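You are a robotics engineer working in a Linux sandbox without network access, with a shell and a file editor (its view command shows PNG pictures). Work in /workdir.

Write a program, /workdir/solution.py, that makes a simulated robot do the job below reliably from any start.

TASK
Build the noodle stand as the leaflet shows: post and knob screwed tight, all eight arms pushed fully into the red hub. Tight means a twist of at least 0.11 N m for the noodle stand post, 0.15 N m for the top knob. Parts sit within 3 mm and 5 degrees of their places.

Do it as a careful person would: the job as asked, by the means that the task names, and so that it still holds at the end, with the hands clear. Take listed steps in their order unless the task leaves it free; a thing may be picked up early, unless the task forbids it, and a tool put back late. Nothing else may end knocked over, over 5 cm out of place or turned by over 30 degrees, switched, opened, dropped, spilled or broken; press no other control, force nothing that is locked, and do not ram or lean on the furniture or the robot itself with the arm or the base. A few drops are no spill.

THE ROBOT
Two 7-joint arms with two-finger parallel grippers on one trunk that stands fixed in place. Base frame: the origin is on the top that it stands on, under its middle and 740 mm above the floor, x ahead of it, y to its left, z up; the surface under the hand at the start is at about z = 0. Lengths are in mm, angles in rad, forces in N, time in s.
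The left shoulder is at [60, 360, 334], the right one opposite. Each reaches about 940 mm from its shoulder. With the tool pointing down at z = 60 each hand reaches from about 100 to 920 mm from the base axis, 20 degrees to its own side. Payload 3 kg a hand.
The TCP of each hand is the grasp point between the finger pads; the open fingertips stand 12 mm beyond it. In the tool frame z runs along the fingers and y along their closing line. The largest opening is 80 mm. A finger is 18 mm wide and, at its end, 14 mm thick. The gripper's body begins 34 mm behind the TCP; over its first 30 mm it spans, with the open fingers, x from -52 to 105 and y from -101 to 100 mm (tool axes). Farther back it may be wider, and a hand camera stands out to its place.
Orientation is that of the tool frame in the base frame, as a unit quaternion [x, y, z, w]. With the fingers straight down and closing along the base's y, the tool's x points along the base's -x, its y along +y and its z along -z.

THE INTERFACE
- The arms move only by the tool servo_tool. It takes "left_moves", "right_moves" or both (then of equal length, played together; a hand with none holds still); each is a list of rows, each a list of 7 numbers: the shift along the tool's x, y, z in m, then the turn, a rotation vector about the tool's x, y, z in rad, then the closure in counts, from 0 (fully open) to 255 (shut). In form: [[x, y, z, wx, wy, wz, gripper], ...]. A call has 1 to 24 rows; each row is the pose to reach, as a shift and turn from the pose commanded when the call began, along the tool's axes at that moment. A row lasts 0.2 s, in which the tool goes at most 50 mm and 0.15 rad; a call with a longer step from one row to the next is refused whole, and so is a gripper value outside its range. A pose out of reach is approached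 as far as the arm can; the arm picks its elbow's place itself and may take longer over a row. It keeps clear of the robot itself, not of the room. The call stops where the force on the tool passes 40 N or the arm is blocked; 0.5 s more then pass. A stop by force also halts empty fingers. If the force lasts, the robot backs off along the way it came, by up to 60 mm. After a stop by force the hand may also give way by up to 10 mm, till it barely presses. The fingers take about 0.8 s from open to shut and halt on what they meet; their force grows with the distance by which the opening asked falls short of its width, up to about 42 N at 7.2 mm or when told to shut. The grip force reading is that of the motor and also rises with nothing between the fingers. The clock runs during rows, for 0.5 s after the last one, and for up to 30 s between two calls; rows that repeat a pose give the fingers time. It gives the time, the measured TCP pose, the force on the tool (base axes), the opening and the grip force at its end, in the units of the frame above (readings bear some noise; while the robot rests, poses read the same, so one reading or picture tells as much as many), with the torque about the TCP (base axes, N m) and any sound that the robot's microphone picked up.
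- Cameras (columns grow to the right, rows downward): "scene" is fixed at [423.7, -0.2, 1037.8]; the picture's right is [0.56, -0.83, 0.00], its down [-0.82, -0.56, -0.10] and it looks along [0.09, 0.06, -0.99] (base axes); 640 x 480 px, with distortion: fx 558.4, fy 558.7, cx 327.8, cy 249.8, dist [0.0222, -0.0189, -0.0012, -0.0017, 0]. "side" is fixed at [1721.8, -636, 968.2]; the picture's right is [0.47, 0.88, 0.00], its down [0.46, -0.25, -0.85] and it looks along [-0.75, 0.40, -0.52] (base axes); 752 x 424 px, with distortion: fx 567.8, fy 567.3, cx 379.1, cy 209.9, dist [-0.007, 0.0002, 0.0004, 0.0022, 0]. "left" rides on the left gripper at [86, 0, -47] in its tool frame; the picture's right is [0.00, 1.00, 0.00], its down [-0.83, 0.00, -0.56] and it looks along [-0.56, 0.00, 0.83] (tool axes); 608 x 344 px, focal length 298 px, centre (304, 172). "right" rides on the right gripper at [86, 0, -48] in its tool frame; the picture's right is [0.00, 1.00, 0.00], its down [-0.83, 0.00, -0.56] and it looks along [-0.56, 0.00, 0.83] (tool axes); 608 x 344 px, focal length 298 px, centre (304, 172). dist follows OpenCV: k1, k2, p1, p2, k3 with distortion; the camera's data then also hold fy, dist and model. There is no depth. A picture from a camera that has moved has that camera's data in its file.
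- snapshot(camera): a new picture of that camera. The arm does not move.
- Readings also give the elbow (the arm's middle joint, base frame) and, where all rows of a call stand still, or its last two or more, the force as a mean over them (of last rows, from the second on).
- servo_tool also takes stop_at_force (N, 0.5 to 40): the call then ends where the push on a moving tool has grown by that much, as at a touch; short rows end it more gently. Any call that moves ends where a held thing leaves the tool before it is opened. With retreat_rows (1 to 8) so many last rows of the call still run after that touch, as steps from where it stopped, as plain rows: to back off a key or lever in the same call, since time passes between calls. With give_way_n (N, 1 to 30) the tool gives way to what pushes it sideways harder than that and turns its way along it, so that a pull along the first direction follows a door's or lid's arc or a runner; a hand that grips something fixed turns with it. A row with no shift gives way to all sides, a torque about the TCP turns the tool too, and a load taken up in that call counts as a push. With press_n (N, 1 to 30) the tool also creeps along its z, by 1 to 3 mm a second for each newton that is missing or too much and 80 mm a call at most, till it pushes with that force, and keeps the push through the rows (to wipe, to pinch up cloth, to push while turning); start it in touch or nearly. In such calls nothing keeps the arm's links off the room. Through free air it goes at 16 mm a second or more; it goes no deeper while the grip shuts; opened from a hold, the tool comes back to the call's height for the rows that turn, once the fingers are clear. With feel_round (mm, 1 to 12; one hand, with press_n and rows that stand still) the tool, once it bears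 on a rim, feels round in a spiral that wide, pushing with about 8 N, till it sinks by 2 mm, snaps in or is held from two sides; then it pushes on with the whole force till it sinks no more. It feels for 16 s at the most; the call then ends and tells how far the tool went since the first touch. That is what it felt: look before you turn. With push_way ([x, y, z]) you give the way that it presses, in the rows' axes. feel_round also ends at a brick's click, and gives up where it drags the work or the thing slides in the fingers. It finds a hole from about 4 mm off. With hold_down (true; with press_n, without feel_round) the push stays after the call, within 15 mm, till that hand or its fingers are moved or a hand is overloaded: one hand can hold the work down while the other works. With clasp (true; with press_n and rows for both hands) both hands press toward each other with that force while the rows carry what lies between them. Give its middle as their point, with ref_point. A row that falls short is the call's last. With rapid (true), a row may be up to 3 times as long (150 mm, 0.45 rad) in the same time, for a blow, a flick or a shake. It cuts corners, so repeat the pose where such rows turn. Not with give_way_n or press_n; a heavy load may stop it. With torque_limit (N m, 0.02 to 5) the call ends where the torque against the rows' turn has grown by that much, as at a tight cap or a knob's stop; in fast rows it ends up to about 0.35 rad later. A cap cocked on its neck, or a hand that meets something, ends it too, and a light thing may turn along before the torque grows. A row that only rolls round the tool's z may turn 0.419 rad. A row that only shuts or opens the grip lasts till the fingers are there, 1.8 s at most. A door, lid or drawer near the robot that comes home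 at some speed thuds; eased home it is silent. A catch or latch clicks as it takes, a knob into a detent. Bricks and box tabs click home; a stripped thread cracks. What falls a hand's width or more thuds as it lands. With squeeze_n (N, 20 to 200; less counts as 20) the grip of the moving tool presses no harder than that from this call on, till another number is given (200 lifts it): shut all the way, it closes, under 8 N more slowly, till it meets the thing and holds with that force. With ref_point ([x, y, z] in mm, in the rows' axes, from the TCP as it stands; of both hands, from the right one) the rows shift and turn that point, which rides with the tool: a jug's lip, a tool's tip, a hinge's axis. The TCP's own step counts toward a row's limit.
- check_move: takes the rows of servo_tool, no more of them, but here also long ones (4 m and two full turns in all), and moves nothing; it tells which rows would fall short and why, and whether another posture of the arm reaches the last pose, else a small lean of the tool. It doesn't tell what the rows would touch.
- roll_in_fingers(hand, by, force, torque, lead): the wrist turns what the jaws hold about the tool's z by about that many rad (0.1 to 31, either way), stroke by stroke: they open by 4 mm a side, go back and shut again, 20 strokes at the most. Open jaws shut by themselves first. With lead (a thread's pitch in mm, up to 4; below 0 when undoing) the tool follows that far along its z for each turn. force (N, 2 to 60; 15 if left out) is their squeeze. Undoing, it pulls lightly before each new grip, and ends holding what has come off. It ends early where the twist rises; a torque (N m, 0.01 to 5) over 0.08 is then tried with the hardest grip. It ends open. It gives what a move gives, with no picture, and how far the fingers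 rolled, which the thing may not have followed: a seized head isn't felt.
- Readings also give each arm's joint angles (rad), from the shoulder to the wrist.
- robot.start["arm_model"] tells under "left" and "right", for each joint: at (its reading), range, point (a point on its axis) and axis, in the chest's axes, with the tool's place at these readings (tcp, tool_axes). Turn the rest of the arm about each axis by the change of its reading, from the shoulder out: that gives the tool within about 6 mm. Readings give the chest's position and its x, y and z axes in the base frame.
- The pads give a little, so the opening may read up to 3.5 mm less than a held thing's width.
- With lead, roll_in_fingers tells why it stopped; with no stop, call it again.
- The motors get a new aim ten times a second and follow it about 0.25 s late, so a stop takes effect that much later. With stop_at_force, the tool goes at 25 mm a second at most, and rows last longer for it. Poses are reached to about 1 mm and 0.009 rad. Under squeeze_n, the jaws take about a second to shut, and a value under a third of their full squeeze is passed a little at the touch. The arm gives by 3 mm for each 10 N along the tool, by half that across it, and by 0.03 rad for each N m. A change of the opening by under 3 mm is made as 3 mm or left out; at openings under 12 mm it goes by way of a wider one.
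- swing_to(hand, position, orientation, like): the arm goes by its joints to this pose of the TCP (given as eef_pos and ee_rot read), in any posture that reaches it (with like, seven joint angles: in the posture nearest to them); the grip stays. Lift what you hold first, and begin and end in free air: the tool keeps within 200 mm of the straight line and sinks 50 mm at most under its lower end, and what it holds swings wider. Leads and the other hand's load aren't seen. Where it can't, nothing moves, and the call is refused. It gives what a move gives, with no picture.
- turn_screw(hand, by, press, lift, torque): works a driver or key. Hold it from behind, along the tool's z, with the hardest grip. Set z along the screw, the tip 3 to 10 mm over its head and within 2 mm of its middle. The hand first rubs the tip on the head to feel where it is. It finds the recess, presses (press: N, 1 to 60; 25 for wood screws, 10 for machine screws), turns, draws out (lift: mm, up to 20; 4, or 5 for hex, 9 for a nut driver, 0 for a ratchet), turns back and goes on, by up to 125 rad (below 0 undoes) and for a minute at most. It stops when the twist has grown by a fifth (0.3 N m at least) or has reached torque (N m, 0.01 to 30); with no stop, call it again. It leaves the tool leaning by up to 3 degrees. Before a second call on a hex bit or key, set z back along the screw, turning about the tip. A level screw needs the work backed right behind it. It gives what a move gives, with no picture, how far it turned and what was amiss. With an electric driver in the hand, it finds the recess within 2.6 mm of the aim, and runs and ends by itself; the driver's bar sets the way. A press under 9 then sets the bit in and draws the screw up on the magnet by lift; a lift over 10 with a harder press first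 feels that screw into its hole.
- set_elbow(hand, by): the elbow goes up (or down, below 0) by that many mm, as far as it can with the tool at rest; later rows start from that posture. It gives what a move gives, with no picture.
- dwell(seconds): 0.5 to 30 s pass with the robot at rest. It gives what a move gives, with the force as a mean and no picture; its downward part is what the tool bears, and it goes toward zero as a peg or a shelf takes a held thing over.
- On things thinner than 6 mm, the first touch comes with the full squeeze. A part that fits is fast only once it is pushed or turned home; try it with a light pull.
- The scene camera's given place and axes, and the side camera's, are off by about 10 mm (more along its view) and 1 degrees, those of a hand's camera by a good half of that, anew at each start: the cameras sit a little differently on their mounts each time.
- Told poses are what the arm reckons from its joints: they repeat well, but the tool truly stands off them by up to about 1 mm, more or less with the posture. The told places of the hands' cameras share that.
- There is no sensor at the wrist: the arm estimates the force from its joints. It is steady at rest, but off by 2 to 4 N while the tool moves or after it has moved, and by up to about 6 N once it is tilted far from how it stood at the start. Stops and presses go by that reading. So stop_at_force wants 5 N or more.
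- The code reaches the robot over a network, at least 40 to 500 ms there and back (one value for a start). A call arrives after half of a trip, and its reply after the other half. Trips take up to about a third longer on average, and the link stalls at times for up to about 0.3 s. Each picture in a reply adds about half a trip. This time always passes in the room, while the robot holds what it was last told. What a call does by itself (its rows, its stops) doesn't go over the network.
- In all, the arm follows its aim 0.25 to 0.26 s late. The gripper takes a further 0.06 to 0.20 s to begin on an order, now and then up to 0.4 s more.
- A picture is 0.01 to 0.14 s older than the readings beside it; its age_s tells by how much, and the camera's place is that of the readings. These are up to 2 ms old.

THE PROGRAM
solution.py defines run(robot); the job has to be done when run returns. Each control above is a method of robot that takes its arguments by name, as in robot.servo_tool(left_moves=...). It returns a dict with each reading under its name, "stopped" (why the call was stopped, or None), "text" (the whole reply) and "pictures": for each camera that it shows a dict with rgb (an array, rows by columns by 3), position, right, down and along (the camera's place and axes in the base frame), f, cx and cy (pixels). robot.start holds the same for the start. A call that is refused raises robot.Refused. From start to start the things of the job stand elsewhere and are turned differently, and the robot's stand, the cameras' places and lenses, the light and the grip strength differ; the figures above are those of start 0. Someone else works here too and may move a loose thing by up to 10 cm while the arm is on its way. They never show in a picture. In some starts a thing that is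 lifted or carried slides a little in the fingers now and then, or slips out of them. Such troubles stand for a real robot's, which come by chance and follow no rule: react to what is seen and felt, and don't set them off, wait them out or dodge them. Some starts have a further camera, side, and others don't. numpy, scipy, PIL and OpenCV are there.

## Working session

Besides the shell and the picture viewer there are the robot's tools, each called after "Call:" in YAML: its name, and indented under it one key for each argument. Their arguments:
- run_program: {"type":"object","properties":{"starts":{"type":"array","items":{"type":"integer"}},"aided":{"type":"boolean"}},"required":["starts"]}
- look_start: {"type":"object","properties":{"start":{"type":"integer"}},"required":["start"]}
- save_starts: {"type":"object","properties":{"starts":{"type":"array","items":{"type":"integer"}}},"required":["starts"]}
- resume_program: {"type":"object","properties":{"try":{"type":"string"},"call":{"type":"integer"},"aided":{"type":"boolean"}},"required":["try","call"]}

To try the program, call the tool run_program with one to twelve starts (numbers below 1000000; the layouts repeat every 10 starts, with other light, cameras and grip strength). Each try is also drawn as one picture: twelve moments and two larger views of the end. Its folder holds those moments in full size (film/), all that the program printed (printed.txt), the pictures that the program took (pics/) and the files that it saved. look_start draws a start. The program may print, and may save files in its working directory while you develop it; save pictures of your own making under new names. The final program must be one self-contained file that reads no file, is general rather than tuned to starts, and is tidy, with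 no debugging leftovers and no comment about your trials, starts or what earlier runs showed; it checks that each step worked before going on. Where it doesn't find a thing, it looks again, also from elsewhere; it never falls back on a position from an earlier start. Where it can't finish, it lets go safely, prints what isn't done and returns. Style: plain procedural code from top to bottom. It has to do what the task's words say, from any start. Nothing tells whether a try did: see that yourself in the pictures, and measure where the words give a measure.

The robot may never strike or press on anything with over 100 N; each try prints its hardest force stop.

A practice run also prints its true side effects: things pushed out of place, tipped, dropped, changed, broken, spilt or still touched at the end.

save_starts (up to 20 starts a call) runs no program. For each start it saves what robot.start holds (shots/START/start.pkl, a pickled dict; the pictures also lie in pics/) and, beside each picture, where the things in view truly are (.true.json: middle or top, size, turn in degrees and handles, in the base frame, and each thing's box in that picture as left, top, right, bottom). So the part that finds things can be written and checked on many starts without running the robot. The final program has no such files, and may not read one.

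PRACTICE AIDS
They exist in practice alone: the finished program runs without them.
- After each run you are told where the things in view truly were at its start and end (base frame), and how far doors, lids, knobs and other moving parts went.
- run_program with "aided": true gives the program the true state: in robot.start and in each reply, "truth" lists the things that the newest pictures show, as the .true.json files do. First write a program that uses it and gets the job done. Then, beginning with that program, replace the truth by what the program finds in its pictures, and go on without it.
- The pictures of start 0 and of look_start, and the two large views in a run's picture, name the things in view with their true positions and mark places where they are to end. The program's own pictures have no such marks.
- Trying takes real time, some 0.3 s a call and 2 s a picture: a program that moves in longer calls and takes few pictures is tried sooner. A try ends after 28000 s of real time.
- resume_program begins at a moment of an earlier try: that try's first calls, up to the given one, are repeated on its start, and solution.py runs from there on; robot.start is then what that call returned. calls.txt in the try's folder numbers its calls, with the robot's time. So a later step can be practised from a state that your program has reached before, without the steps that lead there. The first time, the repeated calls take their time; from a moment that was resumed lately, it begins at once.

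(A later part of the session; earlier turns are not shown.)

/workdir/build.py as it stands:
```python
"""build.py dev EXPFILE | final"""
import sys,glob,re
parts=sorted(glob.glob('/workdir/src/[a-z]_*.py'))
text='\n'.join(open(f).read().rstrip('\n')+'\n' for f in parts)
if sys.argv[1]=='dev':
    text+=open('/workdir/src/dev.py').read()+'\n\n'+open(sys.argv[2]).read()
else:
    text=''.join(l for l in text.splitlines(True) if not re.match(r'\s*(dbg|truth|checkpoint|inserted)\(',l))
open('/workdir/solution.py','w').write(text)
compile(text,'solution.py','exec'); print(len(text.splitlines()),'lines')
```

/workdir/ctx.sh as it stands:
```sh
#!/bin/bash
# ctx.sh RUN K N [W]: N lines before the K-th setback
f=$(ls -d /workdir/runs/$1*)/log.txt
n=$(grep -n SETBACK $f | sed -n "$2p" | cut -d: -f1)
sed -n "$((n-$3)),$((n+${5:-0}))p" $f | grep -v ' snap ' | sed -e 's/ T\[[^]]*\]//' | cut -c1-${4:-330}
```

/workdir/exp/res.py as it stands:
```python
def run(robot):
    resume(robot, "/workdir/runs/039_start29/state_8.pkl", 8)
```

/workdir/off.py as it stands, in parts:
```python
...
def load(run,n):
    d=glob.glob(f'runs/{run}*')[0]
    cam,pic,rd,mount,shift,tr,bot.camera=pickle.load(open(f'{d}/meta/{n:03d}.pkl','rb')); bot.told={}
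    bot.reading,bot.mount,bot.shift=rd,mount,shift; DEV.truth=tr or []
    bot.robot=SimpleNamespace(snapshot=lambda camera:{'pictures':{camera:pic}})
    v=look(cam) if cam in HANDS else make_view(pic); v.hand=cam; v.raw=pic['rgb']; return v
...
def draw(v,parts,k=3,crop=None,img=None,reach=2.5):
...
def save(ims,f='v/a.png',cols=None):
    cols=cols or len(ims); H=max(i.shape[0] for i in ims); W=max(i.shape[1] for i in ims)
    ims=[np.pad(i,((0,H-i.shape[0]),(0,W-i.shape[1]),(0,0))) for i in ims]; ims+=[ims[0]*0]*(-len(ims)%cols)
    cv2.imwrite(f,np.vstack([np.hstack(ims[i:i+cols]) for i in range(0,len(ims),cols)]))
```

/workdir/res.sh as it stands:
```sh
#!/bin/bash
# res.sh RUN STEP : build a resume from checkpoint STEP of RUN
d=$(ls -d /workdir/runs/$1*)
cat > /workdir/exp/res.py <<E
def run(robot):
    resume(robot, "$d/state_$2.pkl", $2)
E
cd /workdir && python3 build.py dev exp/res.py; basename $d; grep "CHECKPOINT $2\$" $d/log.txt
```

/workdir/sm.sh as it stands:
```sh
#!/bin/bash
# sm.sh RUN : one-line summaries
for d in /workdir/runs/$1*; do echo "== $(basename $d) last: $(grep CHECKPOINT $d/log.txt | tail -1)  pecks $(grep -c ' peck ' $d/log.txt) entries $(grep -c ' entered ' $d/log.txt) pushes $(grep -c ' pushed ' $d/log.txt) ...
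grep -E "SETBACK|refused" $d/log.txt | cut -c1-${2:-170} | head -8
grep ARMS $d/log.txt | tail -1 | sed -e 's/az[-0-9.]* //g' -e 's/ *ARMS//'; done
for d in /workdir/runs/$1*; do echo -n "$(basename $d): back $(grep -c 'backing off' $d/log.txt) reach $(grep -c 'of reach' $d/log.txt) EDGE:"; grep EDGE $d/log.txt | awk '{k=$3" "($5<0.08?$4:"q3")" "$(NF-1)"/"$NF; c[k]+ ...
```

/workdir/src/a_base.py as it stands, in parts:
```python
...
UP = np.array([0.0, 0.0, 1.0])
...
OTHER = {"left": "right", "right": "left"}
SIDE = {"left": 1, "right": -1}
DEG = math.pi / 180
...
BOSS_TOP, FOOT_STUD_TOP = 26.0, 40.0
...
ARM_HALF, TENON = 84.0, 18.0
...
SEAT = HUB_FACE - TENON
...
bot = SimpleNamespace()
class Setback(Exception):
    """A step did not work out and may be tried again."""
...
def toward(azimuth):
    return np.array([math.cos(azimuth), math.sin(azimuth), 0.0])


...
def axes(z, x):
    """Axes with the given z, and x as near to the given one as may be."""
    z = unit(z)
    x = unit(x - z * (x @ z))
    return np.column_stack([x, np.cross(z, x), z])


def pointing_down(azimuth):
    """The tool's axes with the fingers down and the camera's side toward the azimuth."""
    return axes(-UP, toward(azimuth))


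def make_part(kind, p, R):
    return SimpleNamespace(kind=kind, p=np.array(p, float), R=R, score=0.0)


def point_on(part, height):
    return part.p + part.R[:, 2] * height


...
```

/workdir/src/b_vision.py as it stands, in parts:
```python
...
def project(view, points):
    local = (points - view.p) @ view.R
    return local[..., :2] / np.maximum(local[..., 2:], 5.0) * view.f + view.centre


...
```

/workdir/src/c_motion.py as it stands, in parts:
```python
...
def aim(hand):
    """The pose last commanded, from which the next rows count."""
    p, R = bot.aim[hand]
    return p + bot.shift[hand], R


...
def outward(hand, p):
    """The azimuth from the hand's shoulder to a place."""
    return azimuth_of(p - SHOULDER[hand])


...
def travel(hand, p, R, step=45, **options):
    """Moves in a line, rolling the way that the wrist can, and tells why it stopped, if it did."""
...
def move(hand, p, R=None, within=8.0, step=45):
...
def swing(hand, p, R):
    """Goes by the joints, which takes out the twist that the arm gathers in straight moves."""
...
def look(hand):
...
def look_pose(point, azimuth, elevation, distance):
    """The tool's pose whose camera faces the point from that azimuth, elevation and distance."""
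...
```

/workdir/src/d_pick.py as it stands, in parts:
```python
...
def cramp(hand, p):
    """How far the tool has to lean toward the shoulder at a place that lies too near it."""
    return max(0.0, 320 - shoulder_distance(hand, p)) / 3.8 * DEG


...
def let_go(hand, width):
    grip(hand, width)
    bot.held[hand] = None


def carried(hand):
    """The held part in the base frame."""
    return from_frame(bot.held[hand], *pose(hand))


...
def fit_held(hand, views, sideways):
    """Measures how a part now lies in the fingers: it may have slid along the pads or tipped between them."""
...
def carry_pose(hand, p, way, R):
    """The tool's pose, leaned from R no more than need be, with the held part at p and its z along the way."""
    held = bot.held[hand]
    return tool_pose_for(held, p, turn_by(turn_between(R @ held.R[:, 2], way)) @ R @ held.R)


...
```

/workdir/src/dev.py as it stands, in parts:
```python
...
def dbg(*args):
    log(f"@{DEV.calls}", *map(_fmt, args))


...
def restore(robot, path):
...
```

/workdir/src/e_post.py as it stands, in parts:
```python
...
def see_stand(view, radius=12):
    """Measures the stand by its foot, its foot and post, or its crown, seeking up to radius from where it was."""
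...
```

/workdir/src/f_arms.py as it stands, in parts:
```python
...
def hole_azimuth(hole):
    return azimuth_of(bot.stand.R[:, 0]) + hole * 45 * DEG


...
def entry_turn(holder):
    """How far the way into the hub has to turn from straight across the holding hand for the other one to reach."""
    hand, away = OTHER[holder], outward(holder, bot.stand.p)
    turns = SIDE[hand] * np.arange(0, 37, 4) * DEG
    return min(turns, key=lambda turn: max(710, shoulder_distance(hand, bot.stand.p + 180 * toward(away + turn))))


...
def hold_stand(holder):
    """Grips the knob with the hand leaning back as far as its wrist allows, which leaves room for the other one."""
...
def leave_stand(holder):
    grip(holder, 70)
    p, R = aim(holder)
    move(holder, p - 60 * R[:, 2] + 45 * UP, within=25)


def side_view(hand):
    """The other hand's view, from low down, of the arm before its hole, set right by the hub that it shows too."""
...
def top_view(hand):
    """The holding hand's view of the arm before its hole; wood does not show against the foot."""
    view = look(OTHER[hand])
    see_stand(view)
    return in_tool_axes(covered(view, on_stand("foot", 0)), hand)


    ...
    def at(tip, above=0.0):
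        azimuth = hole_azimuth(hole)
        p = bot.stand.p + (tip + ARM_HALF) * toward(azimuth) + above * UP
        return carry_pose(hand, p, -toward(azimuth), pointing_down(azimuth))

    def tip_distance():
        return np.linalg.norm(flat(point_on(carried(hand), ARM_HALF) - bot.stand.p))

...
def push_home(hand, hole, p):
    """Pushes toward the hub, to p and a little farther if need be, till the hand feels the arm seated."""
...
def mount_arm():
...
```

```bash
cd /workdir && cat > edit.py <<'E'
def sub(f,a,b):
    f='/workdir/src/'+f+('' if f.endswith('.py') else '.py'); t=open(f).read(); assert t.count(a)==1,(f,a,t.count(a)); open(f,'w').write(t.replace(a,b))
E
python3 - <<'E'
from edit import sub
sub('c_motion','''    like = [-SIDE[hand] * outward(hand, p), reach - 0.25, 0, 2.35 - 1.3 * reach, 0, 1.1, SIDE[hand] * roll - 0.785]
''','''    bend = 1.1 - 1.8 * max(0.0, R[:, 2] @ toward(outward(hand, p)))
    like = [-SIDE[hand] * outward(hand, p), reach - 0.25, 0, 2.35 - 1.3 * reach, 0, bend, SIDE[hand] * roll - 0.785]
''')
sub('f_arms','''    away = toward(outward(holder, p) + entry_turn(holder) / 2)
''','''    away = toward(outward(holder, p))
''')
sub('f_arms','''    def at(tip, above=0.0):
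        azimuth = hole_azimuth(hole)
''','''    def at(tip, above=int(bot.variation / 2)):
        azimuth = hole_azimuth(hole)
''')
sub('f_arms','''    for above in (0, 0, 1.5, -1.5):
        move(hand, *at(40, above))
        fit_held(hand, [side, top_view(hand)], 3)
        dbg("front", point_on(carried(hand), ARM_HALF) - bot.stand.p)
        move(hand, *at(34, above))
        travel(hand, *at(19, above), step=1.5, stop_at_force=7)
        dbg("entered", tip_distance())
        if tip_distance() < 23:
            push_home(hand, hole, at(SEAT - 4, above)[0])
            dbg("pushed", tip_distance())
            let_go(hand, 40)
            return
        move(hand, *at(46, above))
    raise Setback("the arm does not go into the hole")
''','''    move(hand, *at(40))
    fit_held(hand, [side, top_view(hand)], 3)
    dbg("front", point_on(carried(hand), ARM_HALF) - bot.stand.p)
    move(hand, *at(34))
    travel(hand, *at(19), step=1.5, stop_at_force=7)
    dbg("entered", tip_distance())
    if tip_distance() > 23:
        move(hand, *at(92))
        leave_stand(holder)
        raise Setback("the arm does not go into the hole")
    push_home(hand, hole, at(SEAT - 4)[0])
    dbg("pushed", tip_distance())
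    let_go(hand, 40)
''')
sub('d_pick','''        p[2] = max(p[2], 13.5 if p[2] < (10.5 if part.kind == "arm" else 17.5) else 22.5)
''','''        ground = 0.0 if p[2] < (10.5 if part.kind == "arm" else 17.5) else BOARD_TOP
        p[2] = max(p[2], ground + 14.5 + 9 * math.sin(cramp(hand, p)))
''')
sub('a_base','''BOSS_TOP, FOOT_STUD_TOP = 26.0, 40.0
''','''BOARD_TOP, BOSS_TOP, FOOT_STUD_TOP = 9.0, 26.0, 40.0
''')
E
./res.sh 039_start29 8
```

```text
1595 lines
039_start29
@468 CHECKPOINT 8
```

Call:
resume_program:
  try: "039_start29"
  call: 468
  aided: true

```text
start 29: the program ran to its end; ended at 1099 s after 302 calls; force stops 0; side effects: none; picture: runs/040_start29/film.png
truly, at the start (base frame, mm): noodle stand foot middle [582.0, -100.0, 20.0], turned 108.0 degrees; arm hub middle [437.0, 113.0, 22.0], turned 75.0 degrees; drying arm middle [621.0, -371.0, 23.0], turned 0.0 degrees; drying arm middle [579.0, -371.0, 23.0], turned 0.0 degrees; drying arm middle [537.0, -371.0, 23.0], turned 0.0 degrees; drying arm middle [495.0, -371.0, 23.0], turned 0.0 degrees; drying arm middle [621.0, 151.0, 23.0], turned -180.0 degrees; drying arm middle [579.0, 151.0, 23.0], turned -180.0 degrees; drying arm middle [537.0, 151.0, 23.0], turned -180.0 degrees; drying arm middle [495.0, 151.0, 23.0], turned -180.0 degrees; noodle stand post middle [434.0, -380.0, 30.0], turned 0.0 degrees; top knob middle [455.0, 219.0, 28.0], turned 100.0 degrees; left noodle board middle [515.0, -375.0, 13.0], turned 90.0 degrees; right noodle board middle [515.0, 155.0, 11.0], turned 90.0 degrees; noodle stand leaflet middle [221.0, -41.0, 133.0], turned 103.0 degrees
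truly, at the end (base frame, mm): noodle stand foot middle [582.0, -100.0, 20.0], turned -157.0 degrees; arm hub middle [581.0, -100.0, 199.0], turned -81.0 degrees; drying arm middle [487.0, -116.0, 196.0], turned -91.0 degrees; drying arm middle [565.0, -6.0, 196.0], turned 179.0 degrees; drying arm middle [597.0, -194.0, 196.0], turned -2.0 degrees; drying arm middle [675.0, -85.0, 196.0], turned 88.0 degrees; drying arm middle [526.0, -178.0, 196.0], turned -25.0 degrees; drying arm middle [503.0, -45.0, 196.0], turned -114.0 degrees; drying arm middle [659.0, -156.0, 196.0], turned 65.0 degrees; drying arm middle [637.0, -23.0, 196.0], turned 155.0 degrees; noodle stand post middle [582.0, -100.0, 126.0], turned -38.0 degrees; top knob middle [582.0, -100.0, 231.0], turned 46.0 degrees; left noodle board middle [517.0, -375.0, 13.0], turned 90.0 degrees; small yellow t-shirt middle [167.0, -579.0, 38.0], its own corners (two of the hem, then the upper outer ends) [[167.0, -568.0, 27.0], [153.0, -586.0, 5.0], [226.0, -602.0, 5.0], [85.0, -620.0, 7.0]], the middle of its top edge [160.0, -641.0, 5.0], 18% lying open; ironing basket middle [170.0, -587.0, 23.0], turned -180.0 degrees
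setback: the arm does not go into the hole
the stand is built
```

```bash
cd /workdir && ./sm.sh 040; ./ctx.sh 040_start29 1 26 260 1; grep -E " (l|r)1 .* w(29|30|31)\.[0-9] q" runs/040_start29/log.txt | awk '{print $1,$3,$4,$5,$6,$14}'
```

```text
== 040_start29 last: @770 CHECKPOINT 13  pecks 0 entries 5 pushes 4 butts 0
@523 SETBACK mount_arm the arm does not go into the hole
 hub [ 581. -100.  199.] -81.0 0 | r95.4 z196 t92; r95.4 z196 t92; r95.4 z196 t92; r95.2 z196 t92; r95.4 z196 t92; r95.4 z196 t92; r96.0 z196 t92; r95.2 z196 t92
040_start29: back 0 reach 0 EDGE:
   505 742.2 l5 [577.0, 224.4, 254.3] F[1.6, -2.4, -3.4] w10.8 q0.035,-0.01,0.873,-1.3  | 
   506 744.6 l5 [706.1, 79.8, 253.3] F[0.8, -2.8, -4.0] w10.8 q0.108,-0.073,1.1,-1.731  | 
   507 746.5 l2 [705.9, 79.5, 198.8] F[1.3, -2.3, -2.2] w10.8 q0.11,-0.086,0.995,-1.723  | 
@508 side <crown [580.7, -100.3, 198.9] yaw10.5 s0.87> [-0.17  0.37 -0.07]
@508 held <arm [-35.1, -0.7, -0.6] z[-1.0, 0.009, -0.009] s0.80> -> <arm [-35.9, -0.7, -0.2] z[-1.0, 0.007, -0.012] s0.96> TRUE [-36.2  -0.2   0.4] t90
   509 747.5 l1 [702.2, 73.8, 199.5] F[2.5, -2.9, -2.0] w10.8 q0.112,-0.086,0.995,-1.712  | 
@510 side <crown [580.8, -100.2, 198.9] yaw10.5 s0.90> [-0.11  0.46 -0.08]
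@510 held <arm [-35.9, -0.7, -0.2] z[-1.0, 0.007, -0.012] s0.96> -> <arm [-36.1, -0.8, 0.2] z[-1.0, 0.006, -0.01] s0.95> TRUE [-36.6  -0.3   0. ] t90
   511 748.6 r1 [702.1, -251.3, 324.3] F[-0.2, -1.1, -1.4] w70.2 q-0.017,0.564,1.522,-2.133  | 
   512 751.7 r0 [532.6, -125.3, 331.9] F[-1.5, -0.9, -0.6] w70.2 q-0.028,-0.604,-0.161,-2.641 swing_to | 
   514 753.1 r2 [562.7, -109.2, 257.4] F[-1.1, -0.2, 0.2] w70.2 q0.642,0.188,-0.379,-3.33  | 
   515 754.0 r1 [582.8, -99.5, 237.4] F[-2.4, -1.0, 0.4] w70.2 q0.569,0.312,-0.415,-3.47  | 
   516 755.4 r1 [583.1, -100.0, 237.2] F[-1.2, -1.3, 0.9] w30.4 q0.56,0.332,-0.419,-3.473  | 
   517 756.5 l2 [672.1, 31.0, 200.1] F[2.7, -3.8, -2.6] w10.8 q0.131,-0.098,0.979,-1.63  | 
@518 stand <crown [581.6, -100.1, 199.1] yaw10.2 s0.98>
@518 held <arm [-36.1, -0.8, 0.2] z[-1.0, 0.006, -0.01] s0.95> -> <arm [-35.6, -0.1, 0.3] z[-1.0, -0.0, -0.012] s0.74> TRUE [-36.7  -0.1  -0.4] t90
@518 front [21.89 33.22  0.65]
   519 757.6 l1 [669.1, 25.3, 199.6] F[2.3, -2.8, -2.9] w10.8 q0.134,-0.099,0.979,-1.621  | 
   520 759.9 l10 [665.9, 21.3, 199.3] F[2.3, -2.0, -2.9] w10.8 q0.136,-0.101,0.977,-1.613 {'stop_at_force': 7} | stopped in row 8 (left hand): the force on the tool changed by as much as was asked; the commanded pose now lies on the row's line, as far along as
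@520 entered 28.277
   521 760.9 l2 [701.8, 72.5, 200.7] F[2.1, -1.9, -2.8] w10.8 q0.119,-0.099,1.004,-1.695  | 
   522 762.2 r1 [582.7, -100.9, 237.4] F[-2.1, -0.7, 0.6] w70.4 q0.56,0.328,-0.419,-3.47  | 
   523 764.4 r3 [542.9, -120.4, 322.5] F[-0.6, -1.2, 0.4] w70.4 q0.152,-0.674,-0.195,-2.552  | 
@523 SETBACK mount_arm the arm does not go into the hole
   524 765.3 l1 [701.7, 72.8, 239.8] F[0.2, -3.3, -3.7] w10.8 q0.127,-0.096,1.082,-1.698  | 
496 r1 [581.8, -100.5, 236.2] q0.028,-0.003,0.88,-2.077
516 r1 [583.1, -100.0, 237.2] q0.56,0.332,-0.419,-3.473
552 r1 [581.7, -100.9, 236.4] q0.55,0.332,-0.417,-3.477
577 l1 [579.6, -100.2, 236.8] q0.044,-0.026,1.054,-1.206
606 r1 [582.8, -101.5, 236.5] q0.045,-0.01,0.88,-2.796
626 r1 [582.4, -99.7, 237.7] q0.511,0.302,-0.417,-3.456
668 r1 [582.2, -100.5, 237.0] q0.065,-0.016,0.878,-2.957
688 r1 [583.8, -98.8, 236.6] q0.571,0.342,-0.412,-3.492
730 r1 [582.6, -100.3, 236.4] q0.108,-0.028,0.878,-2.944
750 r1 [583.0, -99.7, 236.7] q0.559,0.323,-0.419,-3.473
```

```bash
cd /workdir && sed -n '600,604p' runs/040_start29/calls.txt | cut -c1-300; grep -E "front|held|side|stand <" runs/040_start29/log.txt | sed -n '1,60p' | cut -c1-200
```

```text
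600 871.7 s swing_to
601 871.8 s snapshot
602 874.2 s swing_to
603 875.2 s servo_tool
604 875.4 s snapshot
@486 held <arm [-35.9, 0.0, 0.7] z[-1.0, 0.0, -0.002] s0.00> -> <arm [-35.1, -0.7, -0.6] z[-1.0, 0.009, -0.009] s0.80> TRUE [-35.7   0.4   0.3] t90
@489 stand <crown [580.5, -100.9, 199.0] yaw48.8 s0.77>
@491 stand <crown [580.7, -100.4, 199.0] yaw48.5 s0.82>
@494 stand <crown [580.6, -100.4, 199.8] yaw49.1 s0.84>
@501 stand <crown [581.1, -100.7, 199.0] yaw10.6 s0.72>
@503 stand <crown [580.9, -100.6, 199.0] yaw10.5 s0.77>
@508 side <crown [580.7, -100.3, 198.9] yaw10.5 s0.87> [-0.17  0.37 -0.07]
@508 held <arm [-35.1, -0.7, -0.6] z[-1.0, 0.009, -0.009] s0.80> -> <arm [-35.9, -0.7, -0.2] z[-1.0, 0.007, -0.012] s0.96> TRUE [-36.2  -0.2   0.4] t90
@510 side <crown [580.8, -100.2, 198.9] yaw10.5 s0.90> [-0.11  0.46 -0.08]
@510 held <arm [-35.9, -0.7, -0.2] z[-1.0, 0.007, -0.012] s0.96> -> <arm [-36.1, -0.8, 0.2] z[-1.0, 0.006, -0.01] s0.95> TRUE [-36.6  -0.3   0. ] t90
@518 stand <crown [581.6, -100.1, 199.1] yaw10.2 s0.98>
@518 held <arm [-36.1, -0.8, 0.2] z[-1.0, 0.006, -0.01] s0.95> -> <arm [-35.6, -0.1, 0.3] z[-1.0, -0.0, -0.012] s0.74> TRUE [-36.7  -0.1  -0.4] t90
@518 front [21.89 33.22  0.65]
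@531 stand <crown [580.5, -101.2, 199.0] yaw9.4 s0.71>
@533 stand <crown [580.3, -101.3, 199.0] yaw10.3 s0.84>
@538 stand <crown [580.4, -101.1, 199.0] yaw9.9 s0.70>
@540 stand <crown [580.0, -101.2, 199.0] yaw10.3 s0.83>
@544 side <crown [579.9, -100.8, 199.0] yaw10.3 s0.95> [-0.11  0.35 -0.03]
@544 held <arm [-35.6, -0.1, 0.3] z[-1.0, -0.0, -0.012] s0.74> -> <arm [-35.2, 0.0, 4.6] z[-0.993, 0.003, 0.117] s0.95> TRUE [-36.    0.7   5.2] t83
@546 side <crown [579.9, -100.8, 199.0] yaw10.3 s0.95> [-0.1   0.36 -0.02]
@546 held <arm [-35.2, 0.0, 4.6] z[-0.993, 0.003, 0.117] s0.95> -> <arm [-35.3, 0.0, 5.1] z[-0.993, 0.002, 0.12] s0.95> TRUE [-36.3   0.5   5.5] t90
@554 stand <crown [580.8, -100.6, 199.1] yaw10.3 s0.98>
@554 held <arm [-35.3, 0.0, 5.1] z[-0.993, 0.002, 0.12] s0.95> -> <arm [-35.4, 0.4, 5.4] z[-0.994, 0.012, 0.108] s0.81> TRUE [-35.6   0.9   5.7] t91
@554 front [22.77 31.67  0.36]
@563 stand <crown [580.2, -100.3, 199.1] yaw10.0 s0.97>
@575 stand <crown [579.1, -100.9, 199.8] yaw10.0 s0.81>
@582 stand <crown [580.6, -101.4, 199.0] yaw-1.1 s0.66>
@584 stand <crown [581.8, -101.3, 199.0] yaw1.0 s0.67>
@596 held <arm [-36.0, 0.0, -0.1] z[-1.0, 0.0, -0.001] s0.00> -> <arm [-35.1, -0.5, -1.7] z[-1.0, 0.01, -0.012] s0.83> TRUE [-35.8   0.1   0. ] t90
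@599 stand <crown [581.0, -101.4, 199.0] yaw-0.4 s0.73>
@601 stand <crown [581.1, -101.4, 199.0] yaw-0.1 s0.78>
@604 stand <crown [581.1, -101.4, 199.7] yaw0.4 s0.83>
@611 stand <crown [580.9, -99.9, 199.0] yaw-81.0 s0.70>
@613 stand <crown [580.9, -100.2, 199.0] yaw-80.4 s0.72>
@618 side <crown [580.9, -99.8, 199.0] yaw-80.4 s0.90> [-0.05  0.47 -0.03]
@618 held <arm [-35.1, -0.5, -1.7] z[-1.0, 0.01, -0.012] s0.83> -> <arm [-36.0, -0.5, -0.1] z[-1.0, 0.009, -0.002] s0.96> TRUE [-36.4  -0.1   0.5] t89
@620 side <crown [580.9, -99.7, 199.0] yaw-80.4 s0.91> [-0.06  0.49 -0.03]
@620 held <arm [-36.0, -0.5, -0.1] z[-1.0, 0.009, -0.002] s0.96> -> <arm [-35.9, -0.5, 0.2] z[-1.0, 0.008, -0.004] s0.97> TRUE [-36.5  -0.1   0. ] t90
@628 stand <crown [581.6, -100.1, 199.1] yaw-80.3 s0.99>
@628 held <arm [-35.9, -0.5, 0.2] z[-1.0, 0.008, -0.004] s0.97> -> <arm [-36.2, -0.2, 0.4] z[-1.0, 0.001, -0.005] s0.76> TRUE [-36.9  -0.1   0.7] t90
@628 front [22.48 32.77  0.72]
@637 stand <crown [581.4, -100.5, 199.1] yaw-80.6 s0.97>
@658 held <arm [-35.3, 0.0, 1.0] z[-1.0, 0.0, 0.003] s0.00> -> <arm [-34.2, -0.6, -0.6] z[-1.0, 0.005, -0.004] s0.81> TRUE [-34.7   0.2   0.2] t90
@661 stand <crown [580.3, -101.1, 199.0] yaw-81.2 s0.71>
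@663 stand <crown [580.5, -101.4, 199.0] yaw-80.2 s0.72>
@666 stand <crown [580.5, -100.8, 199.6] yaw-80.3 s0.79>
@673 stand <crown [581.9, -99.3, 199.0] yaw-171.3 s0.71>
@675 stand <crown [582.0, -99.4, 199.0] yaw-171.1 s0.68>
@680 side <crown [581.6, -99.1, 199.1] yaw-171.1 s0.91> [-0.38  0.36  0.09]
@680 held <arm [-34.2, -0.6, -0.6] z[-1.0, 0.005, -0.004] s0.81> -> <arm [-34.9, -0.7, 0.4] z[-1.0, 0.004, -0.002] s0.95> TRUE [-35.5   0.4   0.3] t90
@682 side <crown [581.7, -99.1, 199.0] yaw-171.1 s0.92> [-0.3   0.36 -0.  ]
@682 held <arm [-34.9, -0.7, 0.4] z[-1.0, 0.004, -0.002] s0.95> -> <arm [-35.6, -0.8, 0.4] z[-1.0, 0.004, -0.003] s0.95> TRUE [-35.8   0.2   0.4] t90
@690 stand <crown [582.8, -99.5, 199.1] yaw-170.8 s0.98>
@690 held <arm [-35.6, -0.8, 0.4] z[-1.0, 0.004, -0.003] s0.95> -> <arm [-35.7, 0.1, 0.4] z[-1.0, 0.001, -0.006] s0.72> TRUE [-35.8   0.3   0.8] t90
@690 front [23.24 33.1   0.43]
@699 stand <crown [582.4, -100.3, 199.1] yaw-170.9 s0.97>
@720 held <arm [-36.4, 0.0, 0.9] z[-1.0, 0.0, -0.004] s0.00> -> <arm [-35.2, -0.5, -1.2] z[-1.0, 0.01, -0.006] s0.81> TRUE [-35.7  -0.1   0.6] t90
@723 stand <crown [581.4, -100.8, 199.0] yaw-172.0 s0.69>
@725 stand <crown [581.6, -100.7, 199.0] yaw-170.7 s0.71>
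@728 stand <crown [581.7, -100.3, 199.7] yaw-170.8 s0.79>
```

```bash
cd /workdir && python3 - <<'E'
from off import *
ims=[]
for n in (510,518):
    v=load('040_start29',n); print(v.p, v.R[:,2])
    hub=make_part('crown',[581.3,-100.2,199],axes(UP,toward(10.3*DEG)))
    c=project(v,hub.p[None]+40*toward(55*DEG))[0].astype(int)
    w=70 if n==510 else 110
    ims.append(draw(v,[],k=8 if n==510 else 5,crop=(c[0]-w,max(0,c[1]-int(w*.7)),c[0]+w,c[1]+int(w*.7))))
save(ims,cols=1)
E
```

```text
[ 748.52 -336.19  310.95] [-0.4   0.85 -0.34]
[603.07 -83.86 332.48] [ 0.2   0.1  -0.97]
```

View /workdir/v/a.png

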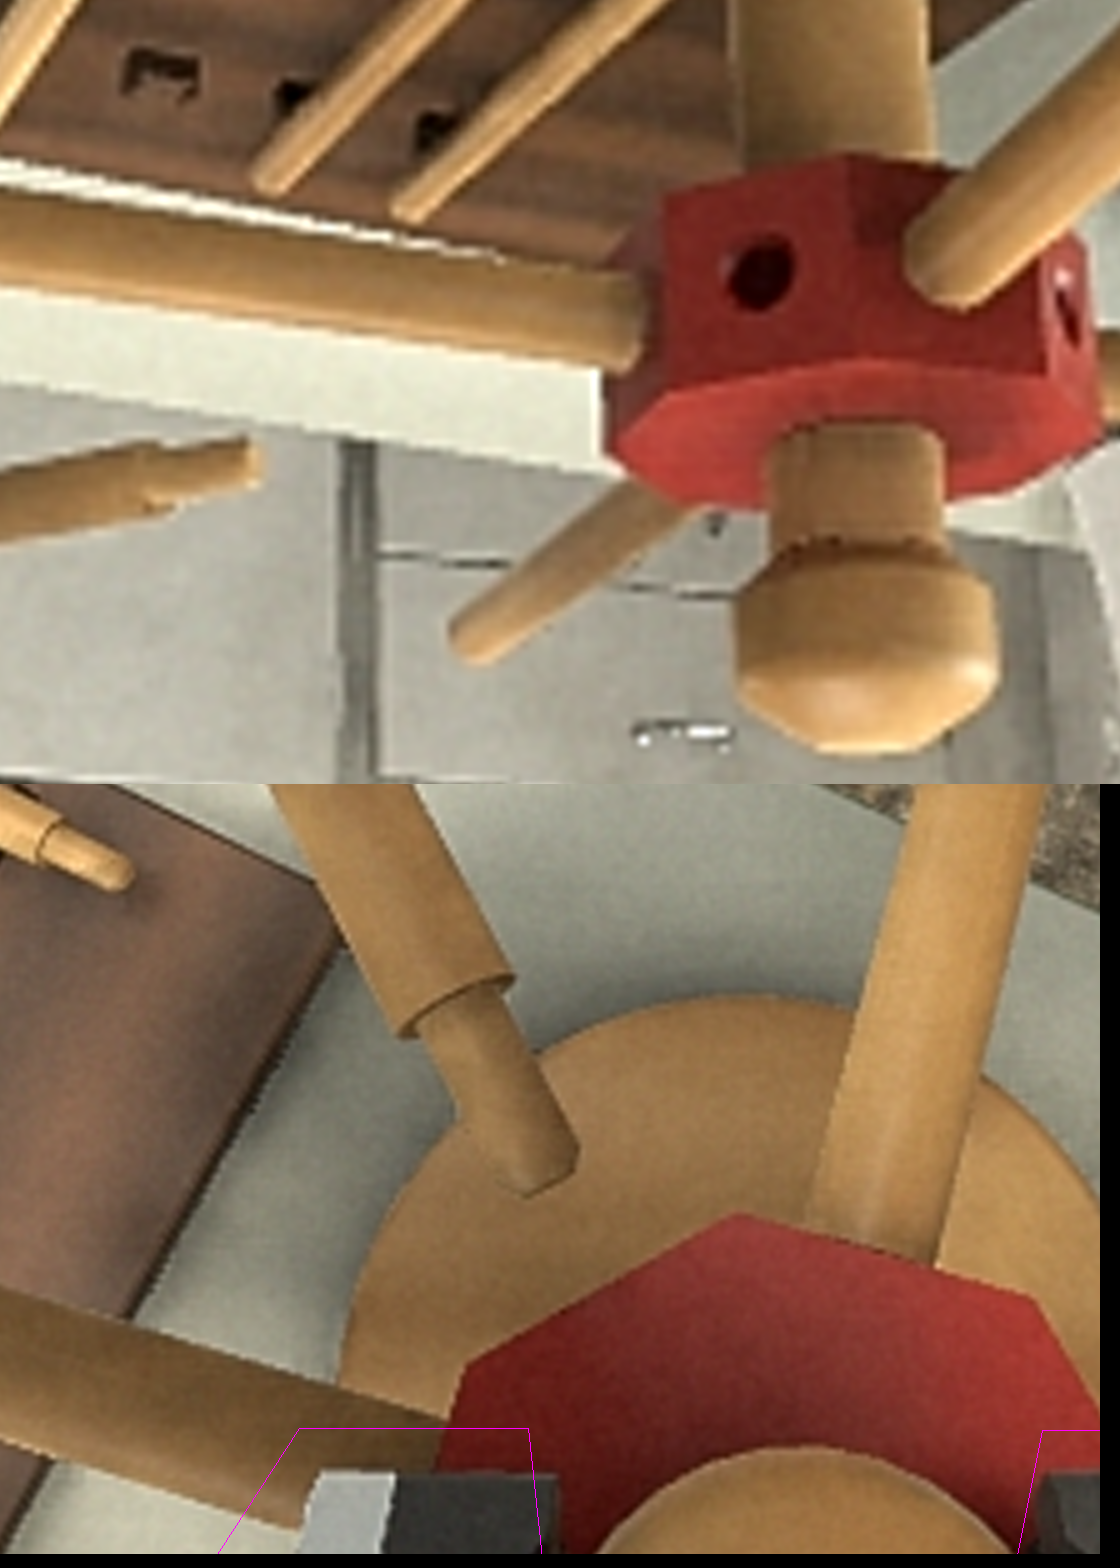

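```bash
cd /workdir && cat > exp/probe2.py <<'E'
def tip_off(hand, hole):
    d = point_on(carried(hand), ARM_HALF) - bot.stand.p
    return np.array([d @ toward(hole_azimuth(hole)), d @ toward(hole_azimuth(hole) + 90 * DEG), d[2]])


def slide_in(hand, hole):
    def at(tip, above=0, aside=0):
        azimuth = hole_azimuth(hole)
        p = bot.stand.p + (tip + ARM_HALF) * toward(azimuth) + above * UP + aside * toward(azimuth + 90 * DEG)
        return carry_pose(hand, p, -toward(azimuth), pointing_down(azimuth))

    holder, azimuth = OTHER[hand], hole_azimuth(hole)
    across = outward(holder, bot.stand.p) + SIDE[holder] * 105 * DEG + entry_turn(holder) / 2
    for above, aside in ((0, 0), (1, 0), (-1, 0), (0, 1), (0, -1), (1.8, 0), (0, 0)):
        swing(holder, *look_pose(bot.stand.p, across, 56 * DEG, 330))
        see_stand(look(holder))
        move(holder, *look_pose(bot.stand.p + 50 * toward(azimuth), across, 20 * DEG, 330), within=25)
        if aim(hand)[0][2] > 260:
            move(hand, *at(100, 55))
        move(hand, *at(100))
        fit_held(hand, [side_view(hand)], 1)
        move(hand, *at(92))
        side = side_view(hand)
        fit_held(hand, [side], 1)
        hold_stand(holder)
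        move(hand, *at(40))
        fit_held(hand, [side, top_view(hand)], 3)
        a = tip_off(hand, hole)
        move(hand, *at(34, above, aside))
        b = tip_off(hand, hole)
        travel(hand, *at(31, above, aside), step=1.5)
        c = tip_off(hand, hole)
        travel(hand, *at(22, above, aside), step=1.0, stop_at_force=5)
        dbg("PROBE", above, aside, a, b, c, tip_off(hand, hole), bot.reading["stopped"] and "STOP")
        move(hand, *at(50, above, aside), step=10)
        move(hand, *at(100))
        leave_stand(holder)
    raise SystemExit


def run(robot):
    restore(robot, "/workdir/runs/039_start29/state_8.pkl")
    try:
        mount_arm()
    except SystemExit:
        pass
E
python3 build.py dev exp/probe2.py
```

```text
1639 lines
```

Call:
resume_program:
  try: "039_start29"
  call: 468
  aided: true

```text
start 29: the program ran to its end; ended at 922 s after 189 calls; force stops 0; side effects: nt arm5 is still touched; picture: runs/041_start29/film.png
truly, at the start (base frame, mm): noodle stand foot middle [582.0, -100.0, 20.0], turned 108.0 degrees; arm hub middle [437.0, 113.0, 22.0], turned 75.0 degrees; drying arm middle [621.0, -371.0, 23.0], turned 0.0 degrees; drying arm middle [579.0, -371.0, 23.0], turned 0.0 degrees; drying arm middle [537.0, -371.0, 23.0], turned 0.0 degrees; drying arm middle [495.0, -371.0, 23.0], turned 0.0 degrees; drying arm middle [621.0, 151.0, 23.0], turned -180.0 degrees; drying arm middle [579.0, 151.0, 23.0], turned -180.0 degrees; drying arm middle [537.0, 151.0, 23.0], turned -180.0 degrees; drying arm middle [495.0, 151.0, 23.0], turned -180.0 degrees; noodle stand post middle [434.0, -380.0, 30.0], turned 0.0 degrees; top knob middle [455.0, 219.0, 28.0], turned 100.0 degrees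; left noodle board middle [515.0, -375.0, 13.0], turned 90.0 degrees; right noodle board middle [515.0, 155.0, 11.0], turned 90.0 degrees; noodle stand leaflet middle [221.0, -41.0, 133.0], turned 103.0 degrees
truly, at the end (base frame, mm): noodle stand foot middle [582.0, -100.0, 20.0], turned 113.0 degrees; arm hub middle [582.0, -99.0, 199.0], turned -170.0 degrees; drying arm middle [565.0, -5.0, 196.0], turned 179.0 degrees; drying arm middle [676.0, -83.0, 196.0], turned 89.0 degrees; drying arm middle [488.0, -115.0, 196.0], turned -91.0 degrees; drying arm middle [598.0, -193.0, 196.0], turned -1.0 degrees; drying arm middle [621.0, 151.0, 23.0], turned -180.0 degrees; drying arm middle [689.0, 50.0, 199.0], turned 145.0 degrees; drying arm middle [537.0, 151.0, 23.0], turned -180.0 degrees; drying arm middle [495.0, 151.0, 23.0], turned -180.0 degrees; noodle stand post middle [582.0, -100.0, 126.0], turned -128.0 degrees; top knob middle [582.0, -100.0, 231.0], turned -43.0 degrees; right noodle board middle [515.0, 155.0, 11.0], turned 90.0 degrees; noodle stand leaflet middle [221.0, -41.0, 133.0], turned 103.0 degrees; left noodle board middle [517.0, -375.0, 13.0], turned 90.0 degrees
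```

```bash
cd /workdir && grep -E "PROBE| held " runs/041*/log.txt | sed -e 's/held <.*-> /held /' | cut -c1-200
```

```text
@486 held <arm [-35.7, -0.7, -0.4] z[-1.0, 0.008, -0.002] s0.78> TRUE [-36.3  -0.2   0.7] t90
@508 held <arm [-36.4, -0.8, 0.2] z[-1.0, 0.006, -0.002] s0.96> TRUE [-36.6  -1.    0.2] t90
@510 held <arm [-36.5, -0.8, 0.5] z[-1.0, 0.006, -0.003] s0.96> TRUE [-36.9   0.5   0.5] t90
@518 held <arm [-37.1, -0.1, 0.8] z[-1.0, 0.004, -0.01] s0.58> TRUE [-36.   -0.1   3. ] t87
@521 PROBE 0 0 [38.75  0.47  0.82] [33.93  0.09  0.48] [30.76  0.06 -0.32] [28.03 -0.03 -0.6 ] STOP
@530 held <arm [-36.2, -0.1, 2.9] z[-0.998, 0.006, 0.057] s0.96> TRUE [-36.5   0.4   3.3] t86
@532 held <arm [-36.2, -0.1, 2.8] z[-0.998, 0.005, 0.058] s0.96> TRUE [-36.7   0.2   3.2] t90
@540 held <arm [-35.9, -0.1, 3.1] z[-0.999, 0.005, 0.053] s0.78> TRUE [-37.    0.6   3.2] t90
@543 PROBE 1 0 [39.97  1.4  -0.78] [34.23 -0.48  1.23] [31.12 -0.6   1.33] [22.02 -0.33  0.91] None
@552 held <arm [-36.0, -0.1, 5.7] z[-0.992, 0.006, 0.129] s0.95> TRUE [-36.6   0.2   6.2] t86
@554 held <arm [-35.9, -0.1, 5.9] z[-0.992, 0.005, 0.127] s0.97> TRUE [-36.3   0.3   5.8] t90
@562 held <arm [-36.4, 0.4, 6.2] z[-0.993, 0.012, 0.118] s0.82> TRUE [-36.3   1.1   5.8] t90
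@565 PROBE -1 0 [39.04  0.32  0.27] [34.07  0.43 -1.46] [30.36 -0.24 -1.43] [21.93  0.1  -1.3 ] None
@574 held <arm [-36.3, 0.3, 5.0] z[-0.994, 0.012, 0.111] s0.97> TRUE [-36.4   0.7   5.5] t90
@576 held <arm [-36.4, 0.3, 5.0] z[-0.994, 0.012, 0.112] s0.97> TRUE [-36.4   1.    5.4] t90
@584 held <arm [-36.1, 0.4, 5.3] z[-0.994, 0.013, 0.105] s0.81> TRUE [-36.6   0.5   5.4] t90
@587 PROBE 0 1 [39.63  0.77  0.48] [34.29  0.64 -0.24] [30.45  0.31  0.87] [21.88  0.72 -0.26] None
@596 held <arm [-36.3, 0.3, 5.2] z[-0.994, 0.013, 0.105] s0.97> TRUE [-36.3   0.1   5.6] t90
@598 held <arm [-36.3, 0.3, 4.8] z[-0.995, 0.012, 0.103] s0.97> TRUE [-36.1   0.8   4.8] t90
@606 held <arm [-36.0, 0.2, 5.2] z[-0.995, 0.015, 0.094] s0.81> TRUE [-36.9   0.5   5.5] t90
@609 PROBE 0 -1 [39.25  0.28  1.  ] [34.01 -0.92  0.11] [30.78 -0.48 -0.3 ] [26.32 -0.94 -0.09] STOP
@618 held <arm [-36.6, 0.2, 4.6] z[-0.995, 0.014, 0.103] s0.97> TRUE [-36.5  -0.1   5.4] t90
@620 held <arm [-36.3, 0.2, 4.9] z[-0.995, 0.014, 0.101] s0.96> TRUE [-36.    0.9   5. ] t90
@628 held <arm [-36.2, 0.3, 5.2] z[-0.995, 0.015, 0.096] s0.80> TRUE [-36.9   1.    5.2] t90
@631 PROBE 1.800 0 [39.79  1.25  0.29] [33.54 -0.63  2.39] [31.22 -0.26  1.66] [22.16  0.42  1.16] None
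@640 held <arm [-36.4, 0.3, 5.2] z[-0.994, 0.015, 0.111] s0.96> TRUE [-36.7   0.7   5.3] t89
@642 held <arm [-36.2, 0.3, 5.1] z[-0.994, 0.015, 0.112] s0.97> TRUE [-35.9   0.9   5.2] t90
@650 held <arm [-36.4, -0.0, 5.6] z[-0.994, 0.014, 0.107] s0.81> TRUE [-36.6   0.    5.5] t90
@653 PROBE 0 0 [39.53  0.98  0.35] [34.25 -1.07 -1.45] [31.1   0.55 -0.03] [21.04  0.04 -0.13] None
```

```bash
cd /workdir && grep -h " survey " runs/0[23][0-9]*/log.txt | sed -e 's/{.*}//' | awk '{$1="";print}' | sort | uniq | cut -c1-150 | head -40; grep -h -E "SETBACK|calibrate" runs/035_start9/log.txt | cut -c1-200
```

```text
 SETBACK survey the views of the foot do not agree
 survey -0.125 <foot [581.5, -99.5, 0.0] z[0.0, 0.0, 1.0] s0.00> [ 1.09 -32.53 0. ]
 survey -0.453 <foot [475.5, -118.9, 0.0] z[0.0, 0.0, 1.0] s0.00> [-14.11 1.83 0. ]
 survey -1.028 <foot [572.6, -128.5, 0.0] z[0.0, 0.0, 1.0] s0.00> [ 8.82 14.59 0. ]
 survey -1.139 <foot [572.0, -127.3, 0.0] z[0.0, 0.0, 1.0] s0.00> [ -9.26 -27.61 0. ]
 survey -1.604 <foot [500.8, -104.9, 0.0] z[0.0, 0.0, 1.0] s0.00> [-10.2 -0.86 0. ]
 survey -1.879 <foot [572.9, -128.3, 0.0] z[0.0, 0.0, 1.0] s0.00> [ 4.43 14.51 0. ]
 survey -2.272 <foot [523.1, -103.9, 0.0] z[0.0, 0.0, 1.0] s0.00> [ -0.27 -17.23 -0. ]
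 survey -2.580 <foot [523.3, -103.4, 0.0] z[0.0, 0.0, 1.0] s0.00> [14.31 34.22 0. ]
 survey -2.810 <foot [522.8, -104.1, 0.0] z[0.0, 0.0, 1.0] s0.00> [-14.11 23.06 0. ]
 survey 0.070 <foot [572.1, -128.0, 0.0] z[0.0, 0.0, 1.0] s0.00> [15.57 9.01 0. ]
 survey 0.227 <foot [522.3, -82.6, 0.0] z[0.0, 0.0, 1.0] s0.00> [-3.48 -6.27 0. ]
 survey 0.379 <foot [507.9, -110.6, 0.0] z[0.0, 0.0, 1.0] s0.00> [26.24 0.94 0. ]
 survey 1.358 <foot [ 475.14 -118.74 0. ] z[0.0, 0.0, 1.0] xaz0.0 s0.00> [ 2.7 -16.24 0. ]
 survey 2.094 <foot [488.0, -117.8, 0.0] z[0.0, 0.0, 1.0] s0.00> [ 7.71 31.77 0. ]
 survey 45.609 <foot [465.5, 20.2, 0.0] z[0.0, 0.0, 1.0] s0.00> [-17.05 -9.51 0. ]
 survey 45.808 <foot [465.4, 20.5, 0.0] z[0.0, 0.0, 1.0] s0.00> [4.5 5.07 0. ]
 survey 45.828 <foot [433.9, -5.7, 0.0] z[0.0, 0.0, 1.0] s0.00> [14.37 2.55 0. ]
 survey 45.844 <foot [433.88 -5.73 0. ] z[0.0, 0.0, 1.0] xaz0.0 s0.00> [14.36 2.52 0. ]
 survey 46.559 <foot [466.0, 21.0, 0.0] z[0.0, 0.0, 1.0] s0.00> [7.06 0.76 0. ]
@18 calibrate left [2.14 7.11 4.27] [ 0.6  -0.24  0.23] <foot [581.5, -99.7, 0.0] z[-0.0, 0.0, 1.0] s0.01>
@18 SETBACK survey the views of the foot do not agree
@37 calibrate left [2.78 6.2  5.09] [ 0.45 -0.39  0.19] <foot [522.3, -82.6, -0.4] z[-0.0, 0.0, 1.0] s0.84>
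@52 calibrate right [-1.17 -1.29 -1.51] [ 0.13  0.89 -0.11] <foot [521.6, -81.5, 1.0] z[-0.0, -0.0, 1.0] s0.85>
@280 SETBACK mount_arm the left hand does not reach [525. -90. 237.]
@306 SETBACK mount_arm the left hand does not reach [525. -91. 237.]
@332 SETBACK mount_arm the left hand does not reach [525. -91. 237.]
@417 SETBACK mount_arm the left hand does not reach [524. -93. 237.]
```

```bash
cd /workdir && grep -h " room " runs/03[5-9]*/log.txt runs/040*/log.txt | awk '$3<14{print $3,$4,$5}' | head -40 | tr '\n' ';'; echo; grep -h -A1 "room " runs/038*/log.txt | head -20 | cut -c1-200
```

```text
0.456 30.000 15.000;-8.620 60.000 15.000;-40.093 85.000 15.000;-36.129 115.000 15.000;8.723 5.000 15.000;-58.038 250.000 15.000;-14.307 140.000 15.000;-54.458 30.000 15.000;-0.144 10.000 15.000;-4.357 10.000 15.000;-4.584 10.000 15.000;-56.591 20.000 -37.251;-40.215 0.000 -40.215;-37.607 0.000 -37.607;-39.560 0.000 -39.560;-5.294 35.000 15.000;-8.806 55.000 15.000;-35.759 90.000 15.000;-59.586 75.000 15.000;-26.563 110.000 15.000;13.355 55.000 15.000;2.856 5.000 15.000;-1.524 10.000 15.000;-2.753 10.000 15.000;
@791 room -56.591 20.000 -37.251
   792 1094.5 l1 [487.5, 35.3, 318.5] F[0.5, -1.2, -1.4] T[0.14, 0.13, -0.07] w70.6 q0.077,-0.311  | stops so far: 2, the hardest at 48 N
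--
@804 room -40.215 0.000 -40.215
   805 1111.8 l0 [572.7, -29.6, 318.9] F[-0.5, -0.5, -1.3] T[0.09, 0.03, 0.06] w70.4 q0.042,-1.676 swing_to | stops so far: 2, the hardest at 48 N
--
@863 room -37.607 0.000 -37.607
   864 1190.3 l1 [640.3, -27.6, 319.4] F[0.6, -0.2, -1.3] T[0.16, 0.12, 0.0] w27.7 q-0.152,-0.183  | stops so far: 3, the hardest at 48 N
--
@909 room -39.560 0.000 -39.560
   910 1256.1 l1 [501.4, 130.4, 319.2] F[0.8, -0.9, -1.1] T[0.14, 0.17, 0.07] w27.4 q-0.073,0.031  | stops so far: 4, the hardest at 48 N
```

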